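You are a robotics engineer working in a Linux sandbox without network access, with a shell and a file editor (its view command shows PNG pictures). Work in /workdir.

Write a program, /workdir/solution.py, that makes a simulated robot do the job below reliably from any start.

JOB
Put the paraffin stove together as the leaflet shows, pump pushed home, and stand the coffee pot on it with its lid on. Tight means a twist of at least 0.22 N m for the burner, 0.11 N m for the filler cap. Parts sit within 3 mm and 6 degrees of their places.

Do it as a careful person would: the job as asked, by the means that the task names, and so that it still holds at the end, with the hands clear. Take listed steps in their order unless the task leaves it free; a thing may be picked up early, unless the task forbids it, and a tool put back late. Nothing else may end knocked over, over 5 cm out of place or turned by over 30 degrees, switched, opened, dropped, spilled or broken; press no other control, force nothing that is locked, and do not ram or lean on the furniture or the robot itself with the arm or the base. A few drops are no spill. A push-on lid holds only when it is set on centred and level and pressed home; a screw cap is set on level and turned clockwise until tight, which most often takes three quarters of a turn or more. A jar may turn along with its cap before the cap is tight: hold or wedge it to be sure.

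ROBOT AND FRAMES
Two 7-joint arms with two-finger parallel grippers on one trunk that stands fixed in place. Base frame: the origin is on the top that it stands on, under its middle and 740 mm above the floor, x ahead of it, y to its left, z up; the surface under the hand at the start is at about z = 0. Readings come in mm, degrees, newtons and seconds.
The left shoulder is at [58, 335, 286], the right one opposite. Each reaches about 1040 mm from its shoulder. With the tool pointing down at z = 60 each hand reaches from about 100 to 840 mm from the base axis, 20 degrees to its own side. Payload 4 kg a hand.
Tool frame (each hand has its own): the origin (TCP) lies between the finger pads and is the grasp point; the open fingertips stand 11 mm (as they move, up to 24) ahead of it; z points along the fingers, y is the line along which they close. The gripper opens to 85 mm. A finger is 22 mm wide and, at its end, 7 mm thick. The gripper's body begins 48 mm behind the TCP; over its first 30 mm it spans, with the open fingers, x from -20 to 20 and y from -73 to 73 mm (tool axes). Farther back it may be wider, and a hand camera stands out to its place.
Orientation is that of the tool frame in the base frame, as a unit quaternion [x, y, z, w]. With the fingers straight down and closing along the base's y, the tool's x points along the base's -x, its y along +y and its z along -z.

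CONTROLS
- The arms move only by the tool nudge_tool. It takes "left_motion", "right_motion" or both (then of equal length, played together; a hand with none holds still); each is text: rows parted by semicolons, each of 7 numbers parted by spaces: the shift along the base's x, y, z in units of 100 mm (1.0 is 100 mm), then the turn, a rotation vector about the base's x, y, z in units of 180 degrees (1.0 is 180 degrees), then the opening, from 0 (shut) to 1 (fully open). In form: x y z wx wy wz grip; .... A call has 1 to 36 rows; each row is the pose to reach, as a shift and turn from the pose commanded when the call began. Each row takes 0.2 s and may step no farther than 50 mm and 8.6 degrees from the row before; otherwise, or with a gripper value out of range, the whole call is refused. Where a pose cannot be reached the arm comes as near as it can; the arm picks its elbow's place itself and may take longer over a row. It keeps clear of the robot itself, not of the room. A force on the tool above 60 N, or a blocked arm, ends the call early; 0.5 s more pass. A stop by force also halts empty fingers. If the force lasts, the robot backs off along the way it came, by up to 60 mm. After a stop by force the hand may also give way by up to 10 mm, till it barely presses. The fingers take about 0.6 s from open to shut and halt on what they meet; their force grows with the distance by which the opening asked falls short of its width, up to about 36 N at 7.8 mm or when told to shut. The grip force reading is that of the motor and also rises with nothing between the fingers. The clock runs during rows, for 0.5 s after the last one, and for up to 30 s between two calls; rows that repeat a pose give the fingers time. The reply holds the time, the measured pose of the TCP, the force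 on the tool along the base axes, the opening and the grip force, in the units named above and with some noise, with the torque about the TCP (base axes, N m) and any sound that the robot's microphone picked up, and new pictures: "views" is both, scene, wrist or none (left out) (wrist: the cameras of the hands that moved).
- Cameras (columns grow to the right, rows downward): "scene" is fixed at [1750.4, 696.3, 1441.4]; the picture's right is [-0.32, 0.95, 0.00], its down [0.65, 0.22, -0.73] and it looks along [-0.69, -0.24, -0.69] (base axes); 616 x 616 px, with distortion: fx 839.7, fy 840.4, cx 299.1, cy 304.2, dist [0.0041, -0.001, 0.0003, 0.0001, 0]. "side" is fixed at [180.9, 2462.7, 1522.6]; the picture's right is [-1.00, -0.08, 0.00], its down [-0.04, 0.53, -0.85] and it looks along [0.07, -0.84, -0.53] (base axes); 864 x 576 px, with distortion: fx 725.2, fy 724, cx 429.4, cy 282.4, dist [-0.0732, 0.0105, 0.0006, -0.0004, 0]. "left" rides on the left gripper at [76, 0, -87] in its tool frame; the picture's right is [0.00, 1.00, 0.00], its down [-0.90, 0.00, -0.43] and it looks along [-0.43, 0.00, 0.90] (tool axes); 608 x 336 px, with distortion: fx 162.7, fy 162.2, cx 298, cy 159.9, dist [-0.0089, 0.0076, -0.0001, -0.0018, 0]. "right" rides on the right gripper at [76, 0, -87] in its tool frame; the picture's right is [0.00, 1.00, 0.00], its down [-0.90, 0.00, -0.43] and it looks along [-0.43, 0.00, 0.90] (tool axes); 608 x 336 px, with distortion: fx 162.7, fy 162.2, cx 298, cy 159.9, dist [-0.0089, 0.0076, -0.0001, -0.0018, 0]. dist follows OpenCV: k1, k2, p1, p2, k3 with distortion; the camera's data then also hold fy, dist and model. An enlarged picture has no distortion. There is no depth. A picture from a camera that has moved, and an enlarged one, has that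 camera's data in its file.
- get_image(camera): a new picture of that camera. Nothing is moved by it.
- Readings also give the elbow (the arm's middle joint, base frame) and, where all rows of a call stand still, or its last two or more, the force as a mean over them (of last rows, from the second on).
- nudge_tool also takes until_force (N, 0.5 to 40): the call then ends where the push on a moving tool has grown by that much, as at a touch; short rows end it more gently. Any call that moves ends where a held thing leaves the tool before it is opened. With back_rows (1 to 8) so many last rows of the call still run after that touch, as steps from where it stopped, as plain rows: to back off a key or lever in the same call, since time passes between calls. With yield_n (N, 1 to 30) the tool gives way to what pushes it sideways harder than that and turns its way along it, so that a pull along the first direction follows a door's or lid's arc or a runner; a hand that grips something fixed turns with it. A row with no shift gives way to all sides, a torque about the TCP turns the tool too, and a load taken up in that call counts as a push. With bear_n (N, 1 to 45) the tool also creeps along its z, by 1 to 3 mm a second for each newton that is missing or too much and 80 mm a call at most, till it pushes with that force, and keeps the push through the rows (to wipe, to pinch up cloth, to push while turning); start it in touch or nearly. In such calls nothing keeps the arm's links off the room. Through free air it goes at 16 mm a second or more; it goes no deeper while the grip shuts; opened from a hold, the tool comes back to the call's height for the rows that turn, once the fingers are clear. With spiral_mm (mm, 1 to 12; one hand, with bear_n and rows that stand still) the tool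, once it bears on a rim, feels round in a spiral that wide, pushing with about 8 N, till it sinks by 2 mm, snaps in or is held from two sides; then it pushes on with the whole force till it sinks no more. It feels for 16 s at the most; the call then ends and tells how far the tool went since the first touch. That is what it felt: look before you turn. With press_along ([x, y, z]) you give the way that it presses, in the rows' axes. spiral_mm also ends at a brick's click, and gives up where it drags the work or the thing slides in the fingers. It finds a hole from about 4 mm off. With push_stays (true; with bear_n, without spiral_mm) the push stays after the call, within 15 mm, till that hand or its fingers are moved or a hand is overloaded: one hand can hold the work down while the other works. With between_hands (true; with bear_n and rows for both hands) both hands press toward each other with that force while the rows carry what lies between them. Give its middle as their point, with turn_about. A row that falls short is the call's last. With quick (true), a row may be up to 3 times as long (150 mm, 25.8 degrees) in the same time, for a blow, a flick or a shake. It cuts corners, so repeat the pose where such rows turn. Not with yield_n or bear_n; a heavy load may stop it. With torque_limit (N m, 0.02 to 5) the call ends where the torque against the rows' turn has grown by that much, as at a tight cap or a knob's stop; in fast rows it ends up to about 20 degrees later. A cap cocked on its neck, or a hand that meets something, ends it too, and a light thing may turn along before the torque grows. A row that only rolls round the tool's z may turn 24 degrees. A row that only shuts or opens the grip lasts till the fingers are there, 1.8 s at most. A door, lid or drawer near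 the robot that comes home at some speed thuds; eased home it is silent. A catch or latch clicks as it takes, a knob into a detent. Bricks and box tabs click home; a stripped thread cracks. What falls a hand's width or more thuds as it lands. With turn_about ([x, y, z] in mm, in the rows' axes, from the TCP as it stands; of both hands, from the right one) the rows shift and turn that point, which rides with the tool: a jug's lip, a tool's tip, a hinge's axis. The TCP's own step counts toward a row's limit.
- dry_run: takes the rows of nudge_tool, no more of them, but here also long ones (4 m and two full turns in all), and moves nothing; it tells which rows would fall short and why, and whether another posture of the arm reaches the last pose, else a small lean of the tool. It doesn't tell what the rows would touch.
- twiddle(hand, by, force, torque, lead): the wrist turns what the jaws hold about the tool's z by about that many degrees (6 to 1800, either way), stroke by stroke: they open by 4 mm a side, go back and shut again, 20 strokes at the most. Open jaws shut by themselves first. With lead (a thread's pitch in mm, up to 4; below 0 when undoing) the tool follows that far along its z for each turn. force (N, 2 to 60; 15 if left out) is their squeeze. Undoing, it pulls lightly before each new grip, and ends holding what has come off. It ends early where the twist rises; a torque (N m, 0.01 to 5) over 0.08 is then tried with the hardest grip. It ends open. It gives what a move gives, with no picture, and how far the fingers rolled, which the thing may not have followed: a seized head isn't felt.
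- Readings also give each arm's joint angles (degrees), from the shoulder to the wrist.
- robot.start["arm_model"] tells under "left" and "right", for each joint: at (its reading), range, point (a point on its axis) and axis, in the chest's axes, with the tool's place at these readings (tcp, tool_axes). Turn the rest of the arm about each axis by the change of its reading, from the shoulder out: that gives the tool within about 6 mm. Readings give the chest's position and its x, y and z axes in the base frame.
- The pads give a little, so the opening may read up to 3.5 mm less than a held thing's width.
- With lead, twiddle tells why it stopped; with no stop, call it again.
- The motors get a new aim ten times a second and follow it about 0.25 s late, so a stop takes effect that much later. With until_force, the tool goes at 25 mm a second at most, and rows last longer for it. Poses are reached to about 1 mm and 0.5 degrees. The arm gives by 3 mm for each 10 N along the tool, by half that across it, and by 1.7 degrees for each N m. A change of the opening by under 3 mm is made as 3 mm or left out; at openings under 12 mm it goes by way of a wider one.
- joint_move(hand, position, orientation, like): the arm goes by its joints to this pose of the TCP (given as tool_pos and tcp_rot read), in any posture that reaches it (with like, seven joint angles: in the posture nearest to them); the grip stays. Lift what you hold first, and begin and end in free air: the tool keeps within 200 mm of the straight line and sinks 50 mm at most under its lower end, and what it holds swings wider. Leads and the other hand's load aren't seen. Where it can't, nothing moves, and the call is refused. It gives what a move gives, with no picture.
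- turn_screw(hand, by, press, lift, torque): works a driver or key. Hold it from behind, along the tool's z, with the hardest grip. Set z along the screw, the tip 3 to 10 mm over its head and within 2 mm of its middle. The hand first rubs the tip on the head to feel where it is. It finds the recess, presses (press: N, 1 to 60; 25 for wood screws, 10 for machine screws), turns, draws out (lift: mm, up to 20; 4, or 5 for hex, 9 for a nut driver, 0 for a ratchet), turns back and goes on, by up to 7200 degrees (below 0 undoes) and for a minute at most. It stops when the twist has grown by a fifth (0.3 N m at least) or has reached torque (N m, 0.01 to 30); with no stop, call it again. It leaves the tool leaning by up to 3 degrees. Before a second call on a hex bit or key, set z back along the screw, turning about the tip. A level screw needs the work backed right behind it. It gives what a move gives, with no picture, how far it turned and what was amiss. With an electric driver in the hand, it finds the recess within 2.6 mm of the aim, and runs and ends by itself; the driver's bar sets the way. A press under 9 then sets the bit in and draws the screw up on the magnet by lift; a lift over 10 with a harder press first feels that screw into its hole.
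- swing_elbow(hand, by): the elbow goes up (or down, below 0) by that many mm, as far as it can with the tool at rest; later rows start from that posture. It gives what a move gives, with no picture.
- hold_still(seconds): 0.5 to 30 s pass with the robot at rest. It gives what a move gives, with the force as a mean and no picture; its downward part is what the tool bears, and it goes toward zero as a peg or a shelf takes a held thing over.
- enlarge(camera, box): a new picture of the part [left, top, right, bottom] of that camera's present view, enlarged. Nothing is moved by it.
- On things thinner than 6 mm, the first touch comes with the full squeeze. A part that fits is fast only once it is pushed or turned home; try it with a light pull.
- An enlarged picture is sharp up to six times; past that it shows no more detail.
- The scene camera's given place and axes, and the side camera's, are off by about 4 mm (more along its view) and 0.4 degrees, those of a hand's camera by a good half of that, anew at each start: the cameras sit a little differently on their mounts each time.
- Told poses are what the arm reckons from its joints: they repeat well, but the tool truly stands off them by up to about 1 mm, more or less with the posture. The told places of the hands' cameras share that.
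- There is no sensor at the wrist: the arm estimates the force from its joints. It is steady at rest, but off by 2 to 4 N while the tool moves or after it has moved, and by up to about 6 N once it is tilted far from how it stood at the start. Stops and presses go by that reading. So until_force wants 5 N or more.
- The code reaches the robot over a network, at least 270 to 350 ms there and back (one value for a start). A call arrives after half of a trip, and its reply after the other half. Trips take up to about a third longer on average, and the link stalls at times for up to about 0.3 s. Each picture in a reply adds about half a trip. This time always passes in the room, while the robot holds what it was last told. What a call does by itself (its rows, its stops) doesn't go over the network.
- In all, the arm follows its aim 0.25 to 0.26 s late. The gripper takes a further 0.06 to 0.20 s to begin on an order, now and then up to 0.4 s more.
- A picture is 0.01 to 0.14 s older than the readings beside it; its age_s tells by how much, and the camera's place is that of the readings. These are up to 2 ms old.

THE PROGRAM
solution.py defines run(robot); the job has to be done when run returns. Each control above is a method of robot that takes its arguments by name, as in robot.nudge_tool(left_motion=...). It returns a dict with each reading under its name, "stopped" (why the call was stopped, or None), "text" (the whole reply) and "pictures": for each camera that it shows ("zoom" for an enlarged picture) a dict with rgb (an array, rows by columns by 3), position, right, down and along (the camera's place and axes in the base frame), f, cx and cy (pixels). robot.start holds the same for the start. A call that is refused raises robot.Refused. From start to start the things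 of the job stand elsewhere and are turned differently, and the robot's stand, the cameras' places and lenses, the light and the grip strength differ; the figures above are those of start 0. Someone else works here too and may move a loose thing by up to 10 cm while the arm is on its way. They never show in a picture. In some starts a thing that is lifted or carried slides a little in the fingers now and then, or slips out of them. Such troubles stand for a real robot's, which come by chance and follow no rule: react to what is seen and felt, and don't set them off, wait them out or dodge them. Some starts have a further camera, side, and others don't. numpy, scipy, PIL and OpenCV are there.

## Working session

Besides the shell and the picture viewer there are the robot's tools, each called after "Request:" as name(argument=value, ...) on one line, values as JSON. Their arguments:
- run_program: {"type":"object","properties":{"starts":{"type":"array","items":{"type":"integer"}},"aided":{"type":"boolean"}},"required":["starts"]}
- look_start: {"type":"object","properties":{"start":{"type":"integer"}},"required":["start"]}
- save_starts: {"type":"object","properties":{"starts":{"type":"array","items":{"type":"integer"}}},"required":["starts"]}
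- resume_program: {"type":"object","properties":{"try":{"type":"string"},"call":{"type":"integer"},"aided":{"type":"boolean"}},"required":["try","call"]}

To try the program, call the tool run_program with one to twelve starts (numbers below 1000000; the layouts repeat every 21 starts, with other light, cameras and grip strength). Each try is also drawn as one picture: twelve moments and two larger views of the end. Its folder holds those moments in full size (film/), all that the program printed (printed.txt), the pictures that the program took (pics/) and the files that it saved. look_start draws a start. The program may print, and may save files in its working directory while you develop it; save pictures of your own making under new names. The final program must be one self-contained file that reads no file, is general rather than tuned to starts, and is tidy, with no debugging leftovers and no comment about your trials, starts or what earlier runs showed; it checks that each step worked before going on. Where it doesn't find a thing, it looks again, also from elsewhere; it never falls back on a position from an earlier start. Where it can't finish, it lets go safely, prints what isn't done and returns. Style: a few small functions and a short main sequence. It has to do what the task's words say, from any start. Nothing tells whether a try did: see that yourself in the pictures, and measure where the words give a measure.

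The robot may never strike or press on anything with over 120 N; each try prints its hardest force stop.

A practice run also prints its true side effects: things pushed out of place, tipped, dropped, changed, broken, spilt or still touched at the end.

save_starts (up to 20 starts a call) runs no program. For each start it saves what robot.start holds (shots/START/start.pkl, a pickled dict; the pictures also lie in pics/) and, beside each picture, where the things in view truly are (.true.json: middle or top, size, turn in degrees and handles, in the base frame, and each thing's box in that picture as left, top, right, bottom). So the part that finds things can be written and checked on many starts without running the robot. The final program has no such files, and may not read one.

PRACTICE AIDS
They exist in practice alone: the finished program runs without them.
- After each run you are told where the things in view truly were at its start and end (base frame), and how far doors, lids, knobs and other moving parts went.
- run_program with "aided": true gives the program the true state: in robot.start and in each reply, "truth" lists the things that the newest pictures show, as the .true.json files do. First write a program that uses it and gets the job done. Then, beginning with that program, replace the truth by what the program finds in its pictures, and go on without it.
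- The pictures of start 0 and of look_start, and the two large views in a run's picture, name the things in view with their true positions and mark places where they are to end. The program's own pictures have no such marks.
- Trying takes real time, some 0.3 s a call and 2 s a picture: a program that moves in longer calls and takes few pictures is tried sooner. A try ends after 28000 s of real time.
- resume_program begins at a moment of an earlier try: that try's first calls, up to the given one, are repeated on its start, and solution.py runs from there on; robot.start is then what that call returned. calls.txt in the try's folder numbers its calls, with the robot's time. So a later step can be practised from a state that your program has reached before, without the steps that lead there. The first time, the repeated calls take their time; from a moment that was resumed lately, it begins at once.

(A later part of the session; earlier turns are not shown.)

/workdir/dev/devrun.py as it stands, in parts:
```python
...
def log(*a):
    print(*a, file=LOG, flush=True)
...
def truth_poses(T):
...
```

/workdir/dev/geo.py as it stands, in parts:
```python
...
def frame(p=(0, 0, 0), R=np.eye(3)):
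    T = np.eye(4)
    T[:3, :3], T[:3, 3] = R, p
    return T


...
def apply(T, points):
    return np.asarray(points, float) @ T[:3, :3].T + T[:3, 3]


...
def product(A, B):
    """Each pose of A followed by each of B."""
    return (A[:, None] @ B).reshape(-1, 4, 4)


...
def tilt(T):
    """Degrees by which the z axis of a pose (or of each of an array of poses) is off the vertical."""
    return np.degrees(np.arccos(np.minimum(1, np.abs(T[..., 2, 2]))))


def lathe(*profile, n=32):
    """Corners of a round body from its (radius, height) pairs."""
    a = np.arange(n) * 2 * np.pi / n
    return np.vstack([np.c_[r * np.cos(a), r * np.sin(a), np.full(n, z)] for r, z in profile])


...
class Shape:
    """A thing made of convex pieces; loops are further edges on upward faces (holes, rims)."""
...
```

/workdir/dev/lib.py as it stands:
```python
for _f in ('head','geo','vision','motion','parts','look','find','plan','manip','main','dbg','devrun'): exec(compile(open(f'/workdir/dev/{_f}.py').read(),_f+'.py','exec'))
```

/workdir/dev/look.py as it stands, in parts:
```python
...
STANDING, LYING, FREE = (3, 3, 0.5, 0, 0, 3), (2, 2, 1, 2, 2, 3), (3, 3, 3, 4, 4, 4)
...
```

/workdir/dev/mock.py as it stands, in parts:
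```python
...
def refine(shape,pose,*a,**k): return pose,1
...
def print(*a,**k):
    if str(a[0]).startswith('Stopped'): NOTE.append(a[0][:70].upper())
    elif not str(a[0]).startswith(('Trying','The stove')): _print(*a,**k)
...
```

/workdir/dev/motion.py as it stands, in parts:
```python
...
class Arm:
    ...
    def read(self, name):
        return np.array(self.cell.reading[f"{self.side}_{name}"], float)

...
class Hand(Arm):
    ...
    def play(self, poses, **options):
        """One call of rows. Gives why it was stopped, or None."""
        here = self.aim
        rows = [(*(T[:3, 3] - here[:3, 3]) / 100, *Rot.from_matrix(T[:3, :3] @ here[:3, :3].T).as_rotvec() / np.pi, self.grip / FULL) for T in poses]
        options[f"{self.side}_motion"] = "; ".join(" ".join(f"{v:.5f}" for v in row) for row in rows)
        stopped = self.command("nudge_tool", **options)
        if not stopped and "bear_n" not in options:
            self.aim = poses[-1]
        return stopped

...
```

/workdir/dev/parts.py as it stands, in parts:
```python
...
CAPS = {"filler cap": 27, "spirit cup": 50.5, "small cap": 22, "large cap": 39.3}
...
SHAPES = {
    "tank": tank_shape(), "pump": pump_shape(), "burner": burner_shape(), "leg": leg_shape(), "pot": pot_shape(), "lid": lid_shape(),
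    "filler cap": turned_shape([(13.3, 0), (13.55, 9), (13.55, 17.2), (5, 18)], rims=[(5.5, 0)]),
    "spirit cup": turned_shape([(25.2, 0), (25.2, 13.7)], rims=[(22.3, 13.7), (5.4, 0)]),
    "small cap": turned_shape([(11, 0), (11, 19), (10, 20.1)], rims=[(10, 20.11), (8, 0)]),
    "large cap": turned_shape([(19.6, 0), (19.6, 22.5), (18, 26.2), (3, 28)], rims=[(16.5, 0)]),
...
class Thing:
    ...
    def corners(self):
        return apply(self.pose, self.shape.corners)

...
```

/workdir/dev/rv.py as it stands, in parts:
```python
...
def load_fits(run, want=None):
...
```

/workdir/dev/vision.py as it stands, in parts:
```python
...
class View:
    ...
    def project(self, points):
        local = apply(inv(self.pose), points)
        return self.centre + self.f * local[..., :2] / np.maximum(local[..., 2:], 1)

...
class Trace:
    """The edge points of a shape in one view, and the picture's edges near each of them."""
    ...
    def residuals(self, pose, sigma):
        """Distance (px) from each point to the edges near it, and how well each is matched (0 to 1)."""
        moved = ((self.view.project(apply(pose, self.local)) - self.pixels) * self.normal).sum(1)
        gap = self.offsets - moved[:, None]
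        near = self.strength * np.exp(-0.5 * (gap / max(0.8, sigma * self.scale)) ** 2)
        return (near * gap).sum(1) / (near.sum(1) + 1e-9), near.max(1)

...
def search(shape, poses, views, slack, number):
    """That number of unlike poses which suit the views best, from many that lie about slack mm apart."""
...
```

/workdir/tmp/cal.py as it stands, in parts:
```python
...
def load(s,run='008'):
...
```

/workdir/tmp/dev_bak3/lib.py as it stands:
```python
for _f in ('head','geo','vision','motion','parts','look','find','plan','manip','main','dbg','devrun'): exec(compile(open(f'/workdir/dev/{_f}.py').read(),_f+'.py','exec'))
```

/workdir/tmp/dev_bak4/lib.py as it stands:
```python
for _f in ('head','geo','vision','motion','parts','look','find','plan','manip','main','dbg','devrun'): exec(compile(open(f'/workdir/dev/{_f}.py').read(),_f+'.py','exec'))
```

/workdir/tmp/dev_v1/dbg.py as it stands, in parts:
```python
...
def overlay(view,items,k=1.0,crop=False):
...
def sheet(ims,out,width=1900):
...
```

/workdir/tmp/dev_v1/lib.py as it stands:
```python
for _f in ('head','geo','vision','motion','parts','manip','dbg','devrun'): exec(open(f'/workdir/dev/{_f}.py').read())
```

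View /workdir/tmp/m.png

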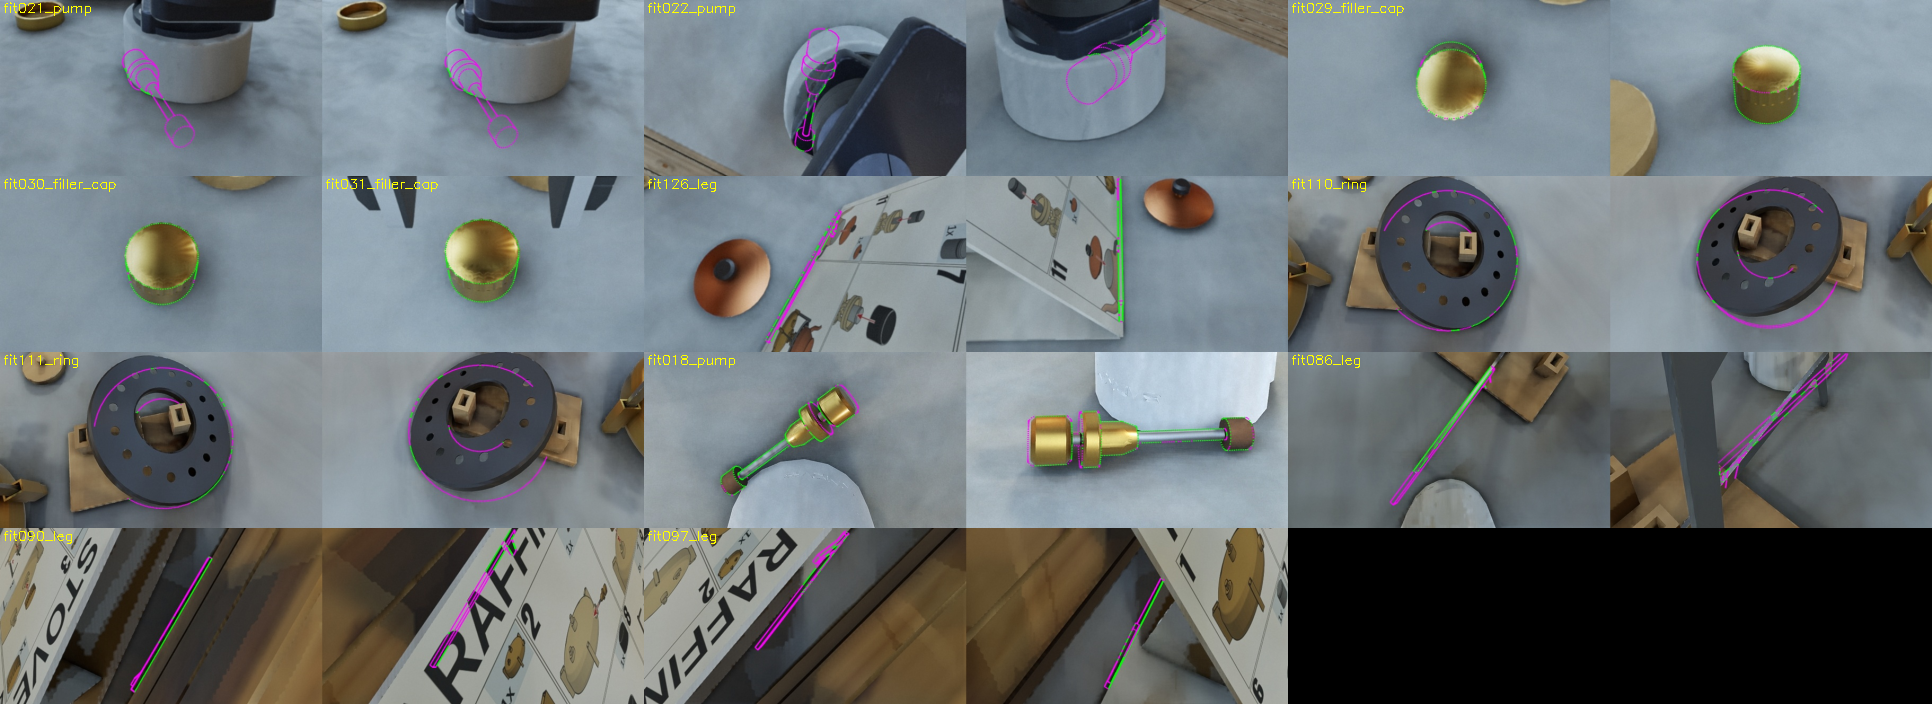

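```bash
cd /workdir && cat dev/rv.py; cat > tmp/c1.py <<'EOF'
exec(open('/workdir/dev/lib.py').read()); exec(open('/workdir/dev/rv.py').read())
F=load_fits('027_start98'); ims=[]
for n in (13,29,34):
    f=[f for f in F if f['n']==n][0]
    for v in f['views']:
        p=v.project(apply(f['pose'],9*Z)[None])[0]; r=int(22*v.f/apply(inv(v.pose),f['pose'][:3,3])[2])
        M=np.float32([[1,0,r-p[0]],[0,1,r-p[1]]]); ims.append(cv2.resize(cv2.warpAffine(v.rgb[:,:,::-1],M,(2*r,2*r)),(310,310),interpolation=cv2.INTER_CUBIC)[::-1,::-1])
sheet(ims,'tmp/m.png')
EOF
python3 tmp/c1.py; grep -A12 "DROP filler" runs/027_start98/log.txt | grep -v "^#[1-9]"; grep "T filler" runs/027_start98/log.txt | tr '\n' ';' | sed 's/#0 T filler cap//g'; grep "located filler\|lowered" runs/027_start98/log.txt | head -16 | cut -c1-150
```

```text
# loads the fits of a run with their pictures: F = load_fits('024_start49'); F[n] = (kind, pose, views)
exec(open('/workdir/dev/sv.py').read())
def load_fits(run, want=None):
    d=f'/workdir/runs/{run}/'; index={}
    for j in glob.glob(d+'pics/*zoom*.json'):
        c=json.load(open(j)); index[tuple(np.round(np.r_[c['position'],c['along'][:2],c['f'],c['cx'],c['cy']],1))]=j[:-5]
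    keys=np.array(list(index)); names=list(index.values()); F={}
    with open(d+'fits.pkl','rb') as f:
        while True:
            try: e=pickle.load(f)
            except EOFError: break
            if want and not want(e): continue
            views=[]
            for v in e['views']:
                k=np.r_[v['told'][:3,3],v['told'][:2,2],v['f'],v['centre']]; dist=np.abs(keys-k).max(1); c=np.flatnonzero(dist<dist.min()+1e-6)
                w=View(loadpic(names[c[0]]),v['mount'].copy()); w.blockers=[(Shape(p,step=50),T) for p,T in v['blockers']]; w.name=names[c[0]]; views.append(w)
            F[e['n']]=(e['kind'],e['pose'],views)
    return F
>>>> DROP filler cap from [219. 315.  99.]
#0 T filler cap 243 344 9 180 0
!!!! FAILED the filler cap was let fall
 296 335 9 0 0; 246 354 9 0 0; 224 362 9 0 0; 224 362 69 0 0; 219 315 99 0 0; 243 344 9 180 0; 243 343 69 180 0; 218 235 118 180 0; 171 65 136 180 0; 171 65 102 180 0; 171 65 103 180 0; 171 63 98 179 0; 171 64 96 180 0; 171 64 99 180 0; 174 64 99 180 0; 173 64 96 180 0; 173 64 99 179 0; 172 66 99 179 0; 172 66 96 179 0; 173 66 99 180 0; 170 65 99 180 0; 170 66 96 180 0; 170 65 98 180 0; 169 63 98 180 0; 169 64 96 180 0; 169 64 99 180 0; 170 62 99 180 0; 170 62 96 180 0; 170 62 98 180 0; 172 62 98 180 0; 172 62 96 180 0; 172 62 99 180 0; 172 62 129 180 0; 171 64 134 180 0; 171 65 103 179 0; 171 65 99 179 0; 171 65 96 180 0; 171 65 99 180 0; 174 64 99 180 0; 174 64 96 180 0; 173 65 99 180 0; 171 67 99 180 0; 172 66 96 180 0; 173 67 100 179 0; 170 66 99 179 0; 170 67 96 180 0; 170 67 99 180 0; 169 65 99 180 0; 169 65 96 180 0; 169 64 99 180 0; 170 63 100 180 0; 170 63 96 180 0; 171 63 99 180 0; 172 63 99 180 0; 173 63 96 180 0; 172 63 99 180 0; 173 62 129 180 0; 172 62 129 180 0; 171 65 136 180 0; 171 65 135 180 0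; 171 65 136 180 0; 171 65 135 180 0; 171 65 136 180 0; 171 64 103 180 0; 171 65 103 180 0; 172 64 99 180 0; 172 65 96 180 0; 172 64 99 180 0; 174 64 99 180 0; 174 64 96 180 0; 174 64 99 180 0; 173 66 99 180 0; 173 66 96 180 0; 174 67 99 180 0; 171 66 99 180 0; 171 66 96 180 0; 171 67 99 180 0; 170 65 99 179 0; 170 65 96 180 0; 170 64 99 180 0; 171 62 99 180 0; 171 62 96 180 0; 171 63 99 180 0; 173 63 99 180 0; 173 63 96 180 0; 173 63 100 179 0; 173 63 130 179 0; 173 63 129 180 0; 171 65 135 180 0; 171 64 135 180 0; 171 65 135 180 0; 171 64 103 179 0; 171 64 98 179 0; 171 64 96 179 0; 172 65 100 179 0; 173 64 99 179 0; 173 64 96 179 0; 173 64 98 180 0; 172 66 98 180 0; 172 66 96 180 0; 172 66 98 180 0; 171 66 99 180 0; 171 66 96 180 0; 171 66 98 179 0; 169 64 98 179 0; 169 64 96 180 0; 170 64 98 180 0; 171 62 99 180 0; 171 63 96 180 0; 171 61 98 180 0; 173 62 99 180 0; 172 62 96 180 0; 173 62 98 180 0; 173 62 129 180 0; 172 65 135 180 0; 171 65 103 180 0; 171 65 100 180 0; 171 65 96 180 0; 171 64 100 180 0; 173 64 99 179 0; 173 64 96 180 0; 173 64 99 180 0; 171 66 99 180 0; 172 66 96 180 0; 172 66 99 180 0; 170 66 99 180 0; 170 67 96 180 0; 170 67 99 179 0; 169 64 100 179 0; 169 64 96 179 0; 169 65 99 179 0; 170 63 100 180 0; 170 63 96 180 0; 170 63 100 179 0; 171 62 99 179 0; 172 62 96 179 0; 171 63 100 180 0; 172 63 130 180 0; 171 64 136 180 0; 170 64 136 180 0; 172 64 103 180 0; 172 64 104 180 0; 171 64 99 179 0; 171 65 96 180 0; 171 65 99 180 0; 173 65 100 180 0; 173 64 96 180 0; 174 65 99 180 0; 172 67 99 180 0; 172 67 96 180 0; 172 67 100 180 0; 170 66 100 180 0; 170 66 96 180 0; 170 66 99 180 0; 169 64 100 180 0; 169 65 96 180 0; 169 65 99 180 0; 170 63 99 180 0; 170 64 96 180 0; 171 63 99 180 0; 173 62 99 180 0; 173 63 96 180 0; 173 63 99 180 0; 172 63 130 180 0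; 174 64 352 180 0; 197 163 364 179 0; 214 240 351 180 0; 243 344 65 180 0; 243 344 41 180 0; 244 344 37 180 0; 243 345 9 180 0;   located filler cap 0.75 [295.88 334.52  -0.  ] ypr [-95.29  -0.     0.  ] moved [ 0.79  0.06 -0.  ] ypr [-0.01 -0.    0.  ] [0.75 0.75 0.25 0.75]
   located filler cap 0.70 [295.07 334.98   0.12] ypr [-5.29 -0.   -0.  ] moved [-0.84  0.39  0.12] ypr [-0.  0. -0.] [0.7  0.7  0.26 0.2 ]
   located filler cap 0.05 [308.14 346.55   0.03] ypr [-5.29 -0.   -0.  ] moved [11.94 12.72 -0.09] ypr [ 0. -0.  0.] [0.02 0.02 0.05 0.02]
   located filler cap 0.64 [223.69 362.09  -0.  ] ypr [-177.66    0.      0.  ] moved [0.54 0.44 0.  ] ypr [ 0.22  0.   -0.  ] [0.64 0.64 0.64 0.64]
   located filler cap 0.67 [223.5  362.3    0.12] ypr [-87.66  -0.     0.  ] moved [-0.22 -0.17  0.12] ypr [ 0.  0. -0.] [0.67 0.67 0.25 0.67]
   located filler cap 0.69 [223.58 362.1    0.17] ypr [-87.66  -0.     0.  ] moved [0.2  0.07 0.05] ypr [-0.  0. -0.] [0.69 0.69 0.23 0.15]
   located filler cap 0.61 [242.61 344.28  -0.  ] ypr [-80.19  -0.     0.  ] moved [-0.55 -1.28  0.  ] ypr [ 0.06  0.   -0.  ] [0.61 0.61 0.61 0.61 0.
   located filler cap 0.65 [242.94 343.69   0.18] ypr [-155.19    0.      0.  ] moved [-0.05  0.67  0.18] ypr [-0.  0. -0.] [0.65 0.65 0.22 0.65 0.61 
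   located filler cap 0.65 [242.94 343.84   0.23] ypr [-155.19    0.      0.  ] moved [-0.06 -0.13  0.04] ypr [ 0.  0. -0.] [0.65 0.65 0.18 0.64 0.62 
   located filler cap 0.58 [170.98  65.29 128.28] ypr [-75.04   0.28  -0.03] moved [-0.48  0.35  0.96] ypr [0.   0.39 0.03] [0.58 0.58 0.38 0.28]
   located filler cap 0.64 [171.36  65.23  95.15] ypr [-75.06   0.35  -0.03] moved [-0.38  0.42  0.46] ypr [-0.02  0.14  0.09] [0.64 0.64 0.42 0.49]
   lowered 10.29
   lowered 10.19
   lowered 10.19
   lowered 10.49
   lowered 10.19Traceback (most recent call last):
  File "/workdir/tmp/c1.py", line 4, in <module>
    f=[f for f in F if f['n']==n][0]
                       ~^^^^^
TypeError: 'int' object is not subscriptable
```

```bash
cd /workdir && cat > tmp/c1.py <<'EOF'
exec(open('/workdir/dev/lib.py').read()); exec(open('/workdir/dev/rv.py').read())
F=load_fits('027_start98',lambda e:e['n'] in (13,29,34)); ims=[]
for n in (13,29,34):
    k,pose,views=F[n]
    for v in views:
        p=v.project(apply(pose,9*Z)[None])[0]; r=int(22*v.f/apply(inv(v.pose),pose[:3,3])[2])
        M=np.float32([[1,0,r-p[0]],[0,1,r-p[1]]]); ims.append(cv2.resize(cv2.warpAffine(v.rgb[:,:,::-1],M,(2*r,2*r)),(310,310),interpolation=cv2.INTER_CUBIC)[::-1,::-1])
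sheet(ims,'tmp/m.png')
EOF
python3 tmp/c1.py
```

```text
(no output)
```

View /workdir/tmp/m.png

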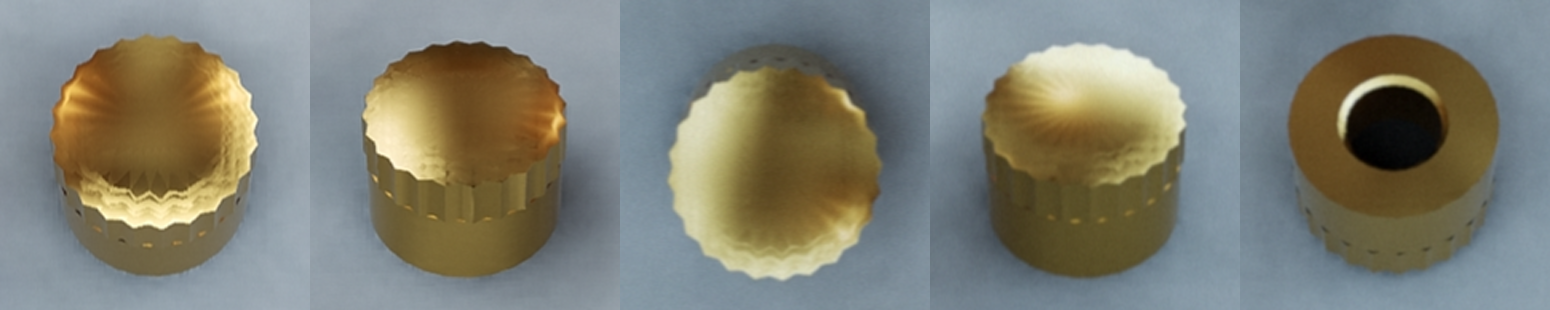

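```bash
cd /workdir && cat > tmp/c2.py <<'EOF'
exec(open('/workdir/dev/lib.py').read()); exec(open('/workdir/dev/rv.py').read())
ims=[]
for run,ns in (('027_start98',(32,33,34)),('027_start101',(59,60,61,71,72,73)),('027_start96',range(60,85))):
    F=load_fits(run,lambda e:e['n'] in ns and 'cap' in e['kind'] and (e['pose'][2,2]<-.9 or 'filler' in e['kind']))
    for n,(k,pose,views) in F.items():
        if pose[2,2]>0: pose=pose@SHAPES[k].flip
        rs=np.arange(4,CAPS[k]/2,.2); sc=[]
        for r in rs:
            s=Shape([lathe((1,1),(1,2))],[lathe((r,0))[::-1]],1)
            T=[Trace(s,pose,v,1) for v in views]; sc.append(np.mean([t.residuals(pose,.2)[1][norm(t.local[:,:2],axis=1)>2].mean() for t in T]))
        sc=np.array(sc); pk=[(round(rs[i],1),round(sc[i],2)) for i in range(1,len(rs)-1) if sc[i]>.3 and sc[i]>=max(sc[i-1],sc[i+1])]
        print(run,n,k,pk)
        v=views[-1]; p=v.project(apply(pose,9*Z)[None])[0]; r=int(26*v.f/apply(inv(v.pose),pose[:3,3])[2])
        M=np.float32([[1,0,r-p[0]],[0,1,r-p[1]]]); ims.append(cv2.resize(cv2.warpAffine(v.rgb[:,:,::-1],M,(2*r,2*r)),(190,190),interpolation=cv2.INTER_CUBIC)[::-1,::-1])
sheet(ims[:10],'tmp/m.png')
EOF
python3 tmp/c2.py | sed 's/np.float[0-9]*//g'; grep "T large\|T small" runs/027_start101/log.txt | awk '$(NF-1)>100' | head -3;  grep -A40 "DROP large" runs/027_start96/log.txt | grep -v "^#[1-9]" | head -6 | cut -c1-170
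```

```text
027_start98 32 filler cap [((6.8), (0.38))]
027_start98 33 filler cap [((5.6), (0.34)), ((7.2), (0.71))]
027_start98 34 filler cap [((5.4), (0.3)), ((7.2), (0.69))]
027_start101 59 small cap [((8.2), (0.52))]
027_start101 60 small cap [((7.0), (0.34)), ((8.6), (0.62))]
027_start101 61 small cap [((6.8), (0.36)), ((8.6), (0.66))]
027_start101 71 large cap [((16.6), (0.41))]
027_start101 72 large cap [((16.4), (0.66))]
027_start101 73 large cap [((16.4), (0.57))]
027_start96 69 large cap [((17.0), (0.45))]
027_start96 70 large cap [((16.4), (0.59))]
027_start96 71 large cap [((16.4), (0.5))]
#0 T small burner cap 474 -402 10 180 0
#0 T small burner cap 474 -401 10 180 0
#0 T small burner cap 474 -401 70 180 0
>>>> DROP large cap from [553. 147. 137.]
#0 T large burner cap 620 157 21 139 0
#0 T large burner cap 602 154 14 180 0
!!!! FAILED the large cap was let fall
```

View /workdir/tmp/m.png

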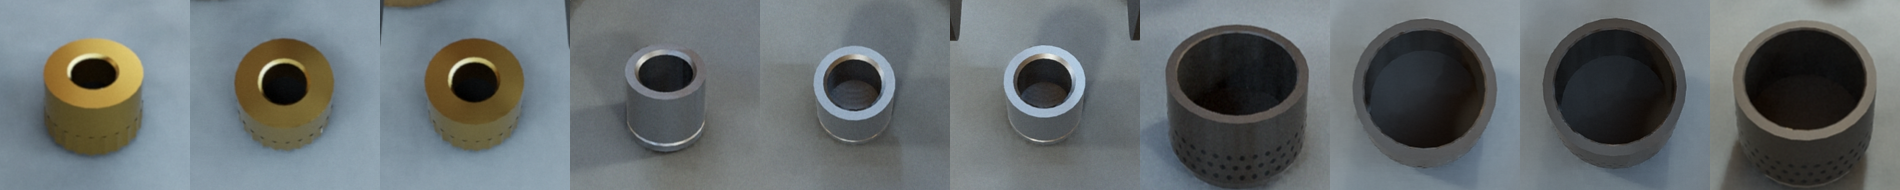

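```bash
cd /workdir && sh_() { n=$(grep -n "$2" runs/027_start$1/log.txt | sed -n "${4:-1}p" | cut -d: -f1); sed -n "$((n-$3)),$((n))p" runs/027_start$1/log.txt | grep -v enlarge | sed -E 's/ T=\[[^]]*\]//; s/t=[0-9.]* //; s/nudge_tool//; s/ypr//g; s/  */ /g' | cut -c1-170; echo; }; sh_ 103 "missed the leg" 9; sh_ 99 "missed the small" 12; sh_ 93 "large cap doesn't" 22; sh_ 96 "didn't get where" 9
```

```text
 located leg 0.65 [ 599.7 -213.62 7.44] [ 21.08 80.31 -67.75] moved [-0.57 -0.1 -0.01] [ 0.74 -0.48 0.07] [0.65 0.65 0.65 0.65]
#999 L p=[593.1, -28.0, 78.4] F=[-3.1, 1.7, 0.3] w=17.7 g=0.0 
#1000 {'until_force': 12} L p=[597.3, -54.4, 45.7] F=[-4.4, 2.5, 1.4] w=17.7 g=0.0 
#0 T stove leaflet 696 -249 133 0 0
#1001 L p=[597.6, -54.4, 45.7] F=[-3.1, 1.3, 0.1] w=0.0 g=23.6 
#0 T stove leaflet 697 -249 133 0 0
#1002 L p=[597.5, -54.5, 45.7] F=[-3.2, 1.3, 0.3] w=17.9 g=0.0 
#1003 L p=[590.1, -10.7, 99.9] F=[-2.4, 0.5, -1.2] w=17.9 g=0.2 
!!!! FAILED the left hand missed the leg

 located small cap 0.61 [259.46 115.9 0.04] [-82.83 0. 0. ] moved [-0.45 0.28 0.04] [-0. 0. 0.] [0.61 0.61 0.24 0.61]
#606 R p=[259.5, 115.8, 104.9] F=[-1.3, -0.6, -2.7] w=36.3 g=0.1 
#607 R p=[259.1, 115.8, 76.5] F=[-1.0, -0.8, -3.1] w=36.3 g=0.0 
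 located small cap 0.61 [259.48 115.53 0.07] [-82.83 0. 0. ] moved [ 0.37 -0.02 0.04] [-0. 0. 0.] [0.61 0.61 0.22 0.14]
#609 R p=[259.4, 115.7, 77.3] F=[-1.1, -0.1, -3.5] w=36.3 g=0.1 
#610 {'until_force': 12} R p=[259.7, 116.1, 34.6] F=[-1.9, 0.5, -3.5] w=36.3 g=0.1 
#0 T small burner cap 204 51 10 0 0
#611 R p=[259.7, 116.0, 34.7] F=[-1.9, 0.6, -3.5] w=0.0 g=18.4 
#612 R p=[259.7, 116.0, 34.6] F=[-1.8, 0.6, -3.6] w=36.0 g=0.0 
#613 R p=[259.4, 115.5, 105.4] F=[-1.9, 0.2, -2.8] w=36.0 g=0.0 
!!!! FAILED the right hand missed the small cap

#0 T large burner cap 448 -33 179 0 0
#0 T large burner cap 448 -33 180 0 0
 located tank 0.47 [448.43 -33.04 -0.06] [-16.66 0. 0. ] moved [-0.01 -0.05 0.09] [0.02 0. 0. ] [0.47 0.47 0.47 0.47]
 located large cap 0.59 [448.42 -32.96 166.12] [-106.88 0.33 0.37] moved [-0.08 -0.13 0.35] [-0.1 0.16 0.29] [0.59 0.59 0.54 0.56]
#525 R p=[448.6, -33.1, 195.7] F=[0.3, 0.7, 1.4] w=40.0 g=20.6 
#0 T large burner cap 449 -33 175 1 0
#526 {'until_force': 9} R p=[448.2, -34.1, 173.5] F=[0.2, 0.2, 1.5] w=40.0 g=20.5 stopped in row 15 (right hand): the force on the tool changed by as much as was asked; t
#0 T large burner cap 448 -34 153 7 0
 lowered 2.68
#527 R p=[449.1, -33.0, 173.2] F=[0.8, 1.8, 0.1] w=54.0 g=0.0 
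#528 R p=[449.8, -32.6, 244.3] F=[-0.2, 2.8, 1.1] w=54.0 g=0.0 
 located tank 0.46 [448.68 -32.94 -0.21] [-16.67 0. 0. ] moved [ 0.21 0.16 -0.15] [-0.01 0. -0. ] [0.46 0.46 0.46 0.46]
 located large cap 0.67 [448.79 -32.6 139.45] [-16.25 0.47 7.01] moved [-0.52 0.22 2.51] [90.41 0.46 7.01] [0.58 0.67 0.67 0.6 ]
== large cap off 2.9 mm 7.0 deg [0.01 0.36 2.66] [0.41 0.46 7.01]
!!!! FAILED the large cap doesn't sit in its place

 located pot 0.45 [961.14 -34.26 -1.11] [93.37 -0. -0. ] moved [-0.22 1.26 -1.12] [-0.16 0. -0. ] [0.45 0.45 0.45 0.4 ]
 located lid 0.47 [962.09 -34.21 129.26] [-161.24 1.38 0.05] moved [ 1.63 0.06 -6.91] [0.05 0.94 0.09] [0.29 0.46 0.47 0.38]
#1214 R p=[951.7, -36.5, 150.3] F=[-1.3, -1.3, -1.7] w=21.4 g=34.9 
#0 T coffee pot lid 961 -33 120 2 0
#1215 R p=[951.5, -37.4, 146.3] F=[-1.5, -0.2, -1.1] w=21.4 g=35.1 
#0 T coffee pot lid 961 -34 116 1 0
#1216 R p=[951.7, -37.4, 153.1] F=[-1.3, -0.2, -2.0] w=21.4 g=35.1 
#0 T coffee pot lid 961 -34 123 2 0
!!!! FAILED the right hand didn't get where it should
```

```bash
cd /workdir && f=runs/027_start94/log.txt; n=$(grep -n "^meeting" $f | head -1 | cut -d: -f1); sed -n "$n,\$p" $f | grep -v "enlarge\|joint_move\|located tank\|votes" | sed -E 's/ T=\[[^]]*\]//; s/t=[0-9.]* //; s/nudge_tool//; s/ypr//g; s/ moved.*//; s/  */ /g' | cut -c1-130 | awk '/^== leg/{c++} c==0 || /^plan ring/ {p=1} /^== /{print; p=0; next} p' | grep -v "T stove leaflet\|T pump\|T burner\|T leg st" | awk 'NR<=44 || /lowered|== |until/' | head -60; grep "T pot ring" $f | tail -9 | tr '\n' ';' | sed 's/#0 T pot ring//g'
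```

```text
meeting 28.9 26.5 [405.93 -8.99 283.78] [180. 15. -60.]
#0 T stove leg 565 317 136 95 -91
#0 T stove leg 419 -80 331 62 -179
#0 T stove leg 404 169 102 1 95
#848 R p=[223.3, -613.2, 594.5] F=[1.4, 0.9, -0.1] w=18.4 g=0.1 
#0 T stove leg 420 -80 331 62 -179
#0 T stove leg 420 -80 330 62 -179
 located leg 0.53 [405.17 -8.56 284.77] [-178.57 16.9 -60.48]
#853 R p=[382.9, -189.0, 382.8] F=[2.4, 0.2, -0.2] w=18.4 g=0.1 
#854 {'until_force': 12} R p=[388.3, -153.0, 363.8] F=[3.6, 0.4, 1.3] w=18.4 g=0.0 
#855 R p=[388.3, -153.3, 364.0] F=[3.6, 0.0, 1.1] w=4.0 g=25.7 
#856 L p=[391.3, -62.6, 339.6] F=[0.2, -0.6, -1.3] w=24.1 g=0.2 
#0 T stove leg 419 -80 330 61 -179
#857 L p=[376.6, -27.1, 397.9] F=[-0.6, -0.2, -1.1] w=24.1 g=0.1 
#0 T stove leg 291 -52 213 32 27
#0 T stove leg 468 78 102 1 -25
#0 T stove leg 356 66 179 0 -145
 located leg 0.62 [336.08 51.8 96.15] [-145.14 0.11 0.34]
#868 R p=[337.4, 54.1, 229.8] F=[1.2, 0.6, -1.4] w=4.0 g=25.4 
#0 T stove leg 356 66 147 0 -145
#0 T stove leg 356 67 147 0 -145
 located leg 0.58 [335.62 52.1 64.68] [-145.08 -0.03 0.43]
#873 R p=[337.3, 53.3, 225.3] F=[0.9, -0.4, 0.1] w=4.0 g=25.9 
#0 T stove leg 356 66 142 0 -145
#0 T stove leg 404 169 102 1 95
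#874 {'until_force': 9} R p=[337.9, 54.5, 185.3] F=[1.2, -0.5, 1.1] w=4.0 g=25.2 stopped in row 24 (right hand): the force on the 
#0 T stove leg 356 67 102 0 -145
 lowered 0.88
#875 R p=[338.1, 53.6, 185.1] F=[1.3, 0.6, 0.8] w=18.0 g=0.0 
#0 T stove leg 357 68 102 1 -145
#876 R p=[337.1, 53.0, 255.5] F=[1.0, 0.5, -1.4] w=18.0 g=0.0 
 located leg 0.64 [334.91 52.33 19.4 ] [-144.98 -1.17 0.03]
== leg off 1.2 mm 1.2 deg [0.53 0.08 0.06] [ 0.05 -1.17 0.02]
plan ring right 1.8 grasp 11 first 1.2 None
#883 R p=[337.1, 53.3, 255.1] F=[1.3, 1.0, -2.2] w=85.3 g=0.0 
 located ring 0.74 [224.86 434.3 0.1 ] [-60.16 -0. 0. ]
#887 R p=[244.2, 374.1, 93.6] F=[1.1, 0.3, 0.5] w=60.5 g=0.1 
#888 R p=[243.1, 378.9, 65.6] F=[1.4, 0.0, -0.6] w=60.5 g=0.1 
 located ring 0.76 [224.97 434.44 0.21] [-60.16 -0. 0. ]
#890 R p=[243.2, 379.0, 65.8] F=[1.5, 0.0, -0.3] w=60.5 g=0.1 
#891 {'until_force': 12} R p=[251.8, 383.5, 25.1] F=[0.4, -0.5, 0.8] w=60.5 g=0.0 
#892 R p=[251.0, 383.4, 24.8] F=[0.6, -0.5, -0.1] w=47.5 g=28.6 
#0 T pot ring 226 433 5 0 0
#893 R p=[250.7, 383.7, 85.8] F=[0.6, -0.7, -2.8] w=47.5 g=28.9 
#975 {'until_force': 12} R p=[263.6, 366.8, 25.3] F=[0.8, 0.5, -0.6] w=60.1 g=0.2 
#996 {'until_force': 9} R p=[457.3, 134.5, 201.6] F=[-0.6, 1.6, 0.7] w=46.8 g=28.3 
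 lowered 1.13
== ring off 0.5 mm 0.2 deg [-0.45 0.32 -0.03] [-0.2 0.05 0.14]
== pot off 1.2 mm 0.6 deg [-0.68 0.46 0.97] [ 0.1 0.49 -0.23]
== lid off 0.7 mm 0.2 deg [-0.12 0.4 -0.63] [-0.35 0.08 0.17]
 411 106 228 0 0; 411 105 195 0 0; 411 105 196 0 0; 411 105 195 0 0; 410 105 192 0 0; 410 105 181 0 0; 410 106 181 0 0; 411 105 181 0 0; 410 106 181 0 0;
```

```bash
cd /workdir && cat > tmp/c3.py <<'EOF'
exec(open('/workdir/dev/lib.py').read()); exec(open('/workdir/dev/rv.py').read())
def matched(shape,pose,views):
    W,M,D=[],[],[]
    for v in views:
        t=Trace(shape,pose,v,1.25)
        if len(t.local):
            idx=cKDTree(shape.points).query(t.local)[1]; W.append(t.weight); M.append(t.residuals(pose,.4)[1]); D.append(shape.tangents[idx])
    return np.concatenate(W),np.concatenate(M),np.vstack(D)
import re
for s in (93,94,96,98,99,102,103):
    run=f'027_start{s}'; L=open(f'runs/{run}/log.txt').read().split('\n'); n=0; want=[]; on=False
    for l in L:
        if l.startswith(('   located','   mount')):
            n+=1
            if on and 'located leg' in l and float(l.split()[2])>.28: want.append(n)
        if l.startswith('detect leg') and 'stand' not in l: on=True
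        if l.startswith('######'): on=False
    F=load_fits(run,lambda e:e['n'] in want); out=[]
    for n,(k,pose,views) in F.items():
        w,m,d=matched(SHAPES['leg'],pose,views)
        out.append(f'{n}:{apply(pose,SHAPES["leg"].middle).round().astype(int).tolist()} {w@m/(w.sum()+10):.2f} x{(w*d[:,0]**2)@m/((w*d[:,0]**2).sum()+10):.2f} w{w.sum():.0f}')
    print(s,' | '.join(out))
EOF
python3 tmp/c3.py | sed 's/, /,/g'
```

```text
93 76:[312,218,18] 0.47 x0.34 w805 | 83:[225,56,7] 0.55 x0.41 w838 | 107:[474,295,-11] 0.33 x0.07 w771 | 108:[469,311,25] 0.31 x0.21 w1077
94 86:[564,315,9] 0.63 x0.63 w1064
96 100:[253,41,105] 0.31 x0.09 w943 | 101:[500,334,-11] 0.32 x0.12 w999 | 109:[164,85,34] 0.36 x0.06 w1163 | 110:[501,344,-10] 0.46 x0.45 w852
98 125:[499,-61,27] 0.42 x0.24 w849 | 126:[496,-61,-8] 0.43 x0.46 w828
99 88:[573,61,27] 0.55 x0.38 w967
102 90:[255,751,22] 0.27 x0.22 w944 | 92:[124,272,36] 0.30 x0.21 w569 | 94:[113,266,5] 0.33 x0.17 w799 | 95:[310,815,14] 0.42 x0.49 w925 | 97:[203,641,15] 0.31 x0.24 w993
103 97:[595,-134,33] 0.42 x0.10 w1183 | 98:[598,-137,27] 0.39 x0.15 w1084 | 99:[605,-138,-5] 0.37 x0.22 w869 | 104:[600,-155,30] 0.41 x0.07 w1157 | 105:[603,-172,25] 0.54 x0.26 w896 | 107:[613,-130,-7] 0.30 x0.17 w1099 | 108:[610,-131,28] 0.49 x0.22 w1056 | 113:[551,76,10] 0.50 x0.62 w1249
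```

```bash
cd /workdir && cat > tmp/c4.py <<'EOF'
exec(open('/workdir/dev/lib.py').read()); exec(open('/workdir/dev/rv.py').read())
A=pickle.load(open('tmp/allth.pkl','rb')); out=[]
for k in range(21):
    W=truth_poses(list(A[k].values()))
    if 'leaflet' in W:
        t=cKDTree(apply(W['leaflet'],SHAPES['leaflet'].skin)); out.append(min((round(t.query(apply(p,SHAPES[n].skin))[0].min()),n) for n,p in W.items() if n!='leaflet'))
print(sorted(out)[:6])
def scattered(shape, poses, slack, count, random):
    moves = np.tile(np.eye(4), (count, 1, 1))
    sizes = slack * random.uniform(0.5, 4, (count, 1))
    moves[:, :3, :3] = Rot.from_rotvec(random.normal(size=(count, 3)) * sizes * 1.5 / shape.radius).as_matrix()
    moves[:, :3, 3] = random.normal(size=(count, 3)) * sizes
    poses = product(np.array(poses), frame(shape.middle) @ moves @ frame(-shape.middle))
    low = (poses[:, 2, :3] @ shape.corners[::3].T).min(1) + poses[:, 2, 3]
    poses[:, 2, 3] -= np.minimum(low, 0)
    return poses
def home_in(shape, poses, views):
    random = np.random.default_rng(0)
    for slack in (8, 8, 5, 5, 3, 2):
        poses = search(shape, scattered(shape, poses, slack, 60000 // len(poses), random), views, slack, 8)
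    return poses
ims=[]
for run,ns,truth in (('027_start101',(109,110,111),(366,149,37)),('027_start102',(84,85,86,92,94),(137,232,13)),('027_start93',(76,),(322,227,28))):
    F=load_fits(run,lambda e:e['n'] in ns)
    for n,(k,pose,views) in F.items():
        t0=time.time(); s=SHAPES[k]
        if norm(apply(pose,s.middle)-truth)>100: continue
        fits=[refine(s,p,views,FREE,3,frame(apply(p,s.middle))) for p in home_in(s,[pose],views)[:4]]
        p,sc=max(fits,key=lambda f:f[1]); print(run,n,apply(pose,s.middle).round(),'->',apply(p,s.middle).round(),round(tilt(p)),truth,np.round([f[1] for f in fits],2),f'{time.time()-t0:.0f}s')
        ims+=[cv2.resize(overlay(v,[(s,p)]),None,fx=.52,fy=.52,interpolation=cv2.INTER_AREA) for v in views]
sheet(ims,'tmp/m.png')
EOF
python3 tmp/c4.py
```

```text
[(29, 'lid'), (31, 'leg stand'), (32, 'large cap'), (35, 'lid'), (37, 'large cap'), (45, 'pot')]
027_start101 110 [365. 145.   5.] -> [367. 150.  35.] 24 (366, 149, 37) [0.59] 3s
027_start101 111 [368. 148.   5.] -> [368. 150.  37.] 24 (366, 149, 37) [0.69] 3s
027_start102 86 [126. 261.  14.] -> [107. 269.   9.] 75 (137, 232, 13) [0.36 0.36 0.36 0.34] 3s
027_start102 92 [124. 272.  36.] -> [135. 247.  67.] 76 (137, 232, 13) [0.33 0.45 0.34 0.33] 3s
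027_start102 94 [113. 266.   5.] -> [108. 268.  10.] 77 (137, 232, 13) [0.37 0.34 0.36 0.37] 3s
027_start93 76 [312. 218.  18.] -> [315. 228.  29.] 88 (322, 227, 28) [0.48 0.49 0.47 0.35] 3s
```

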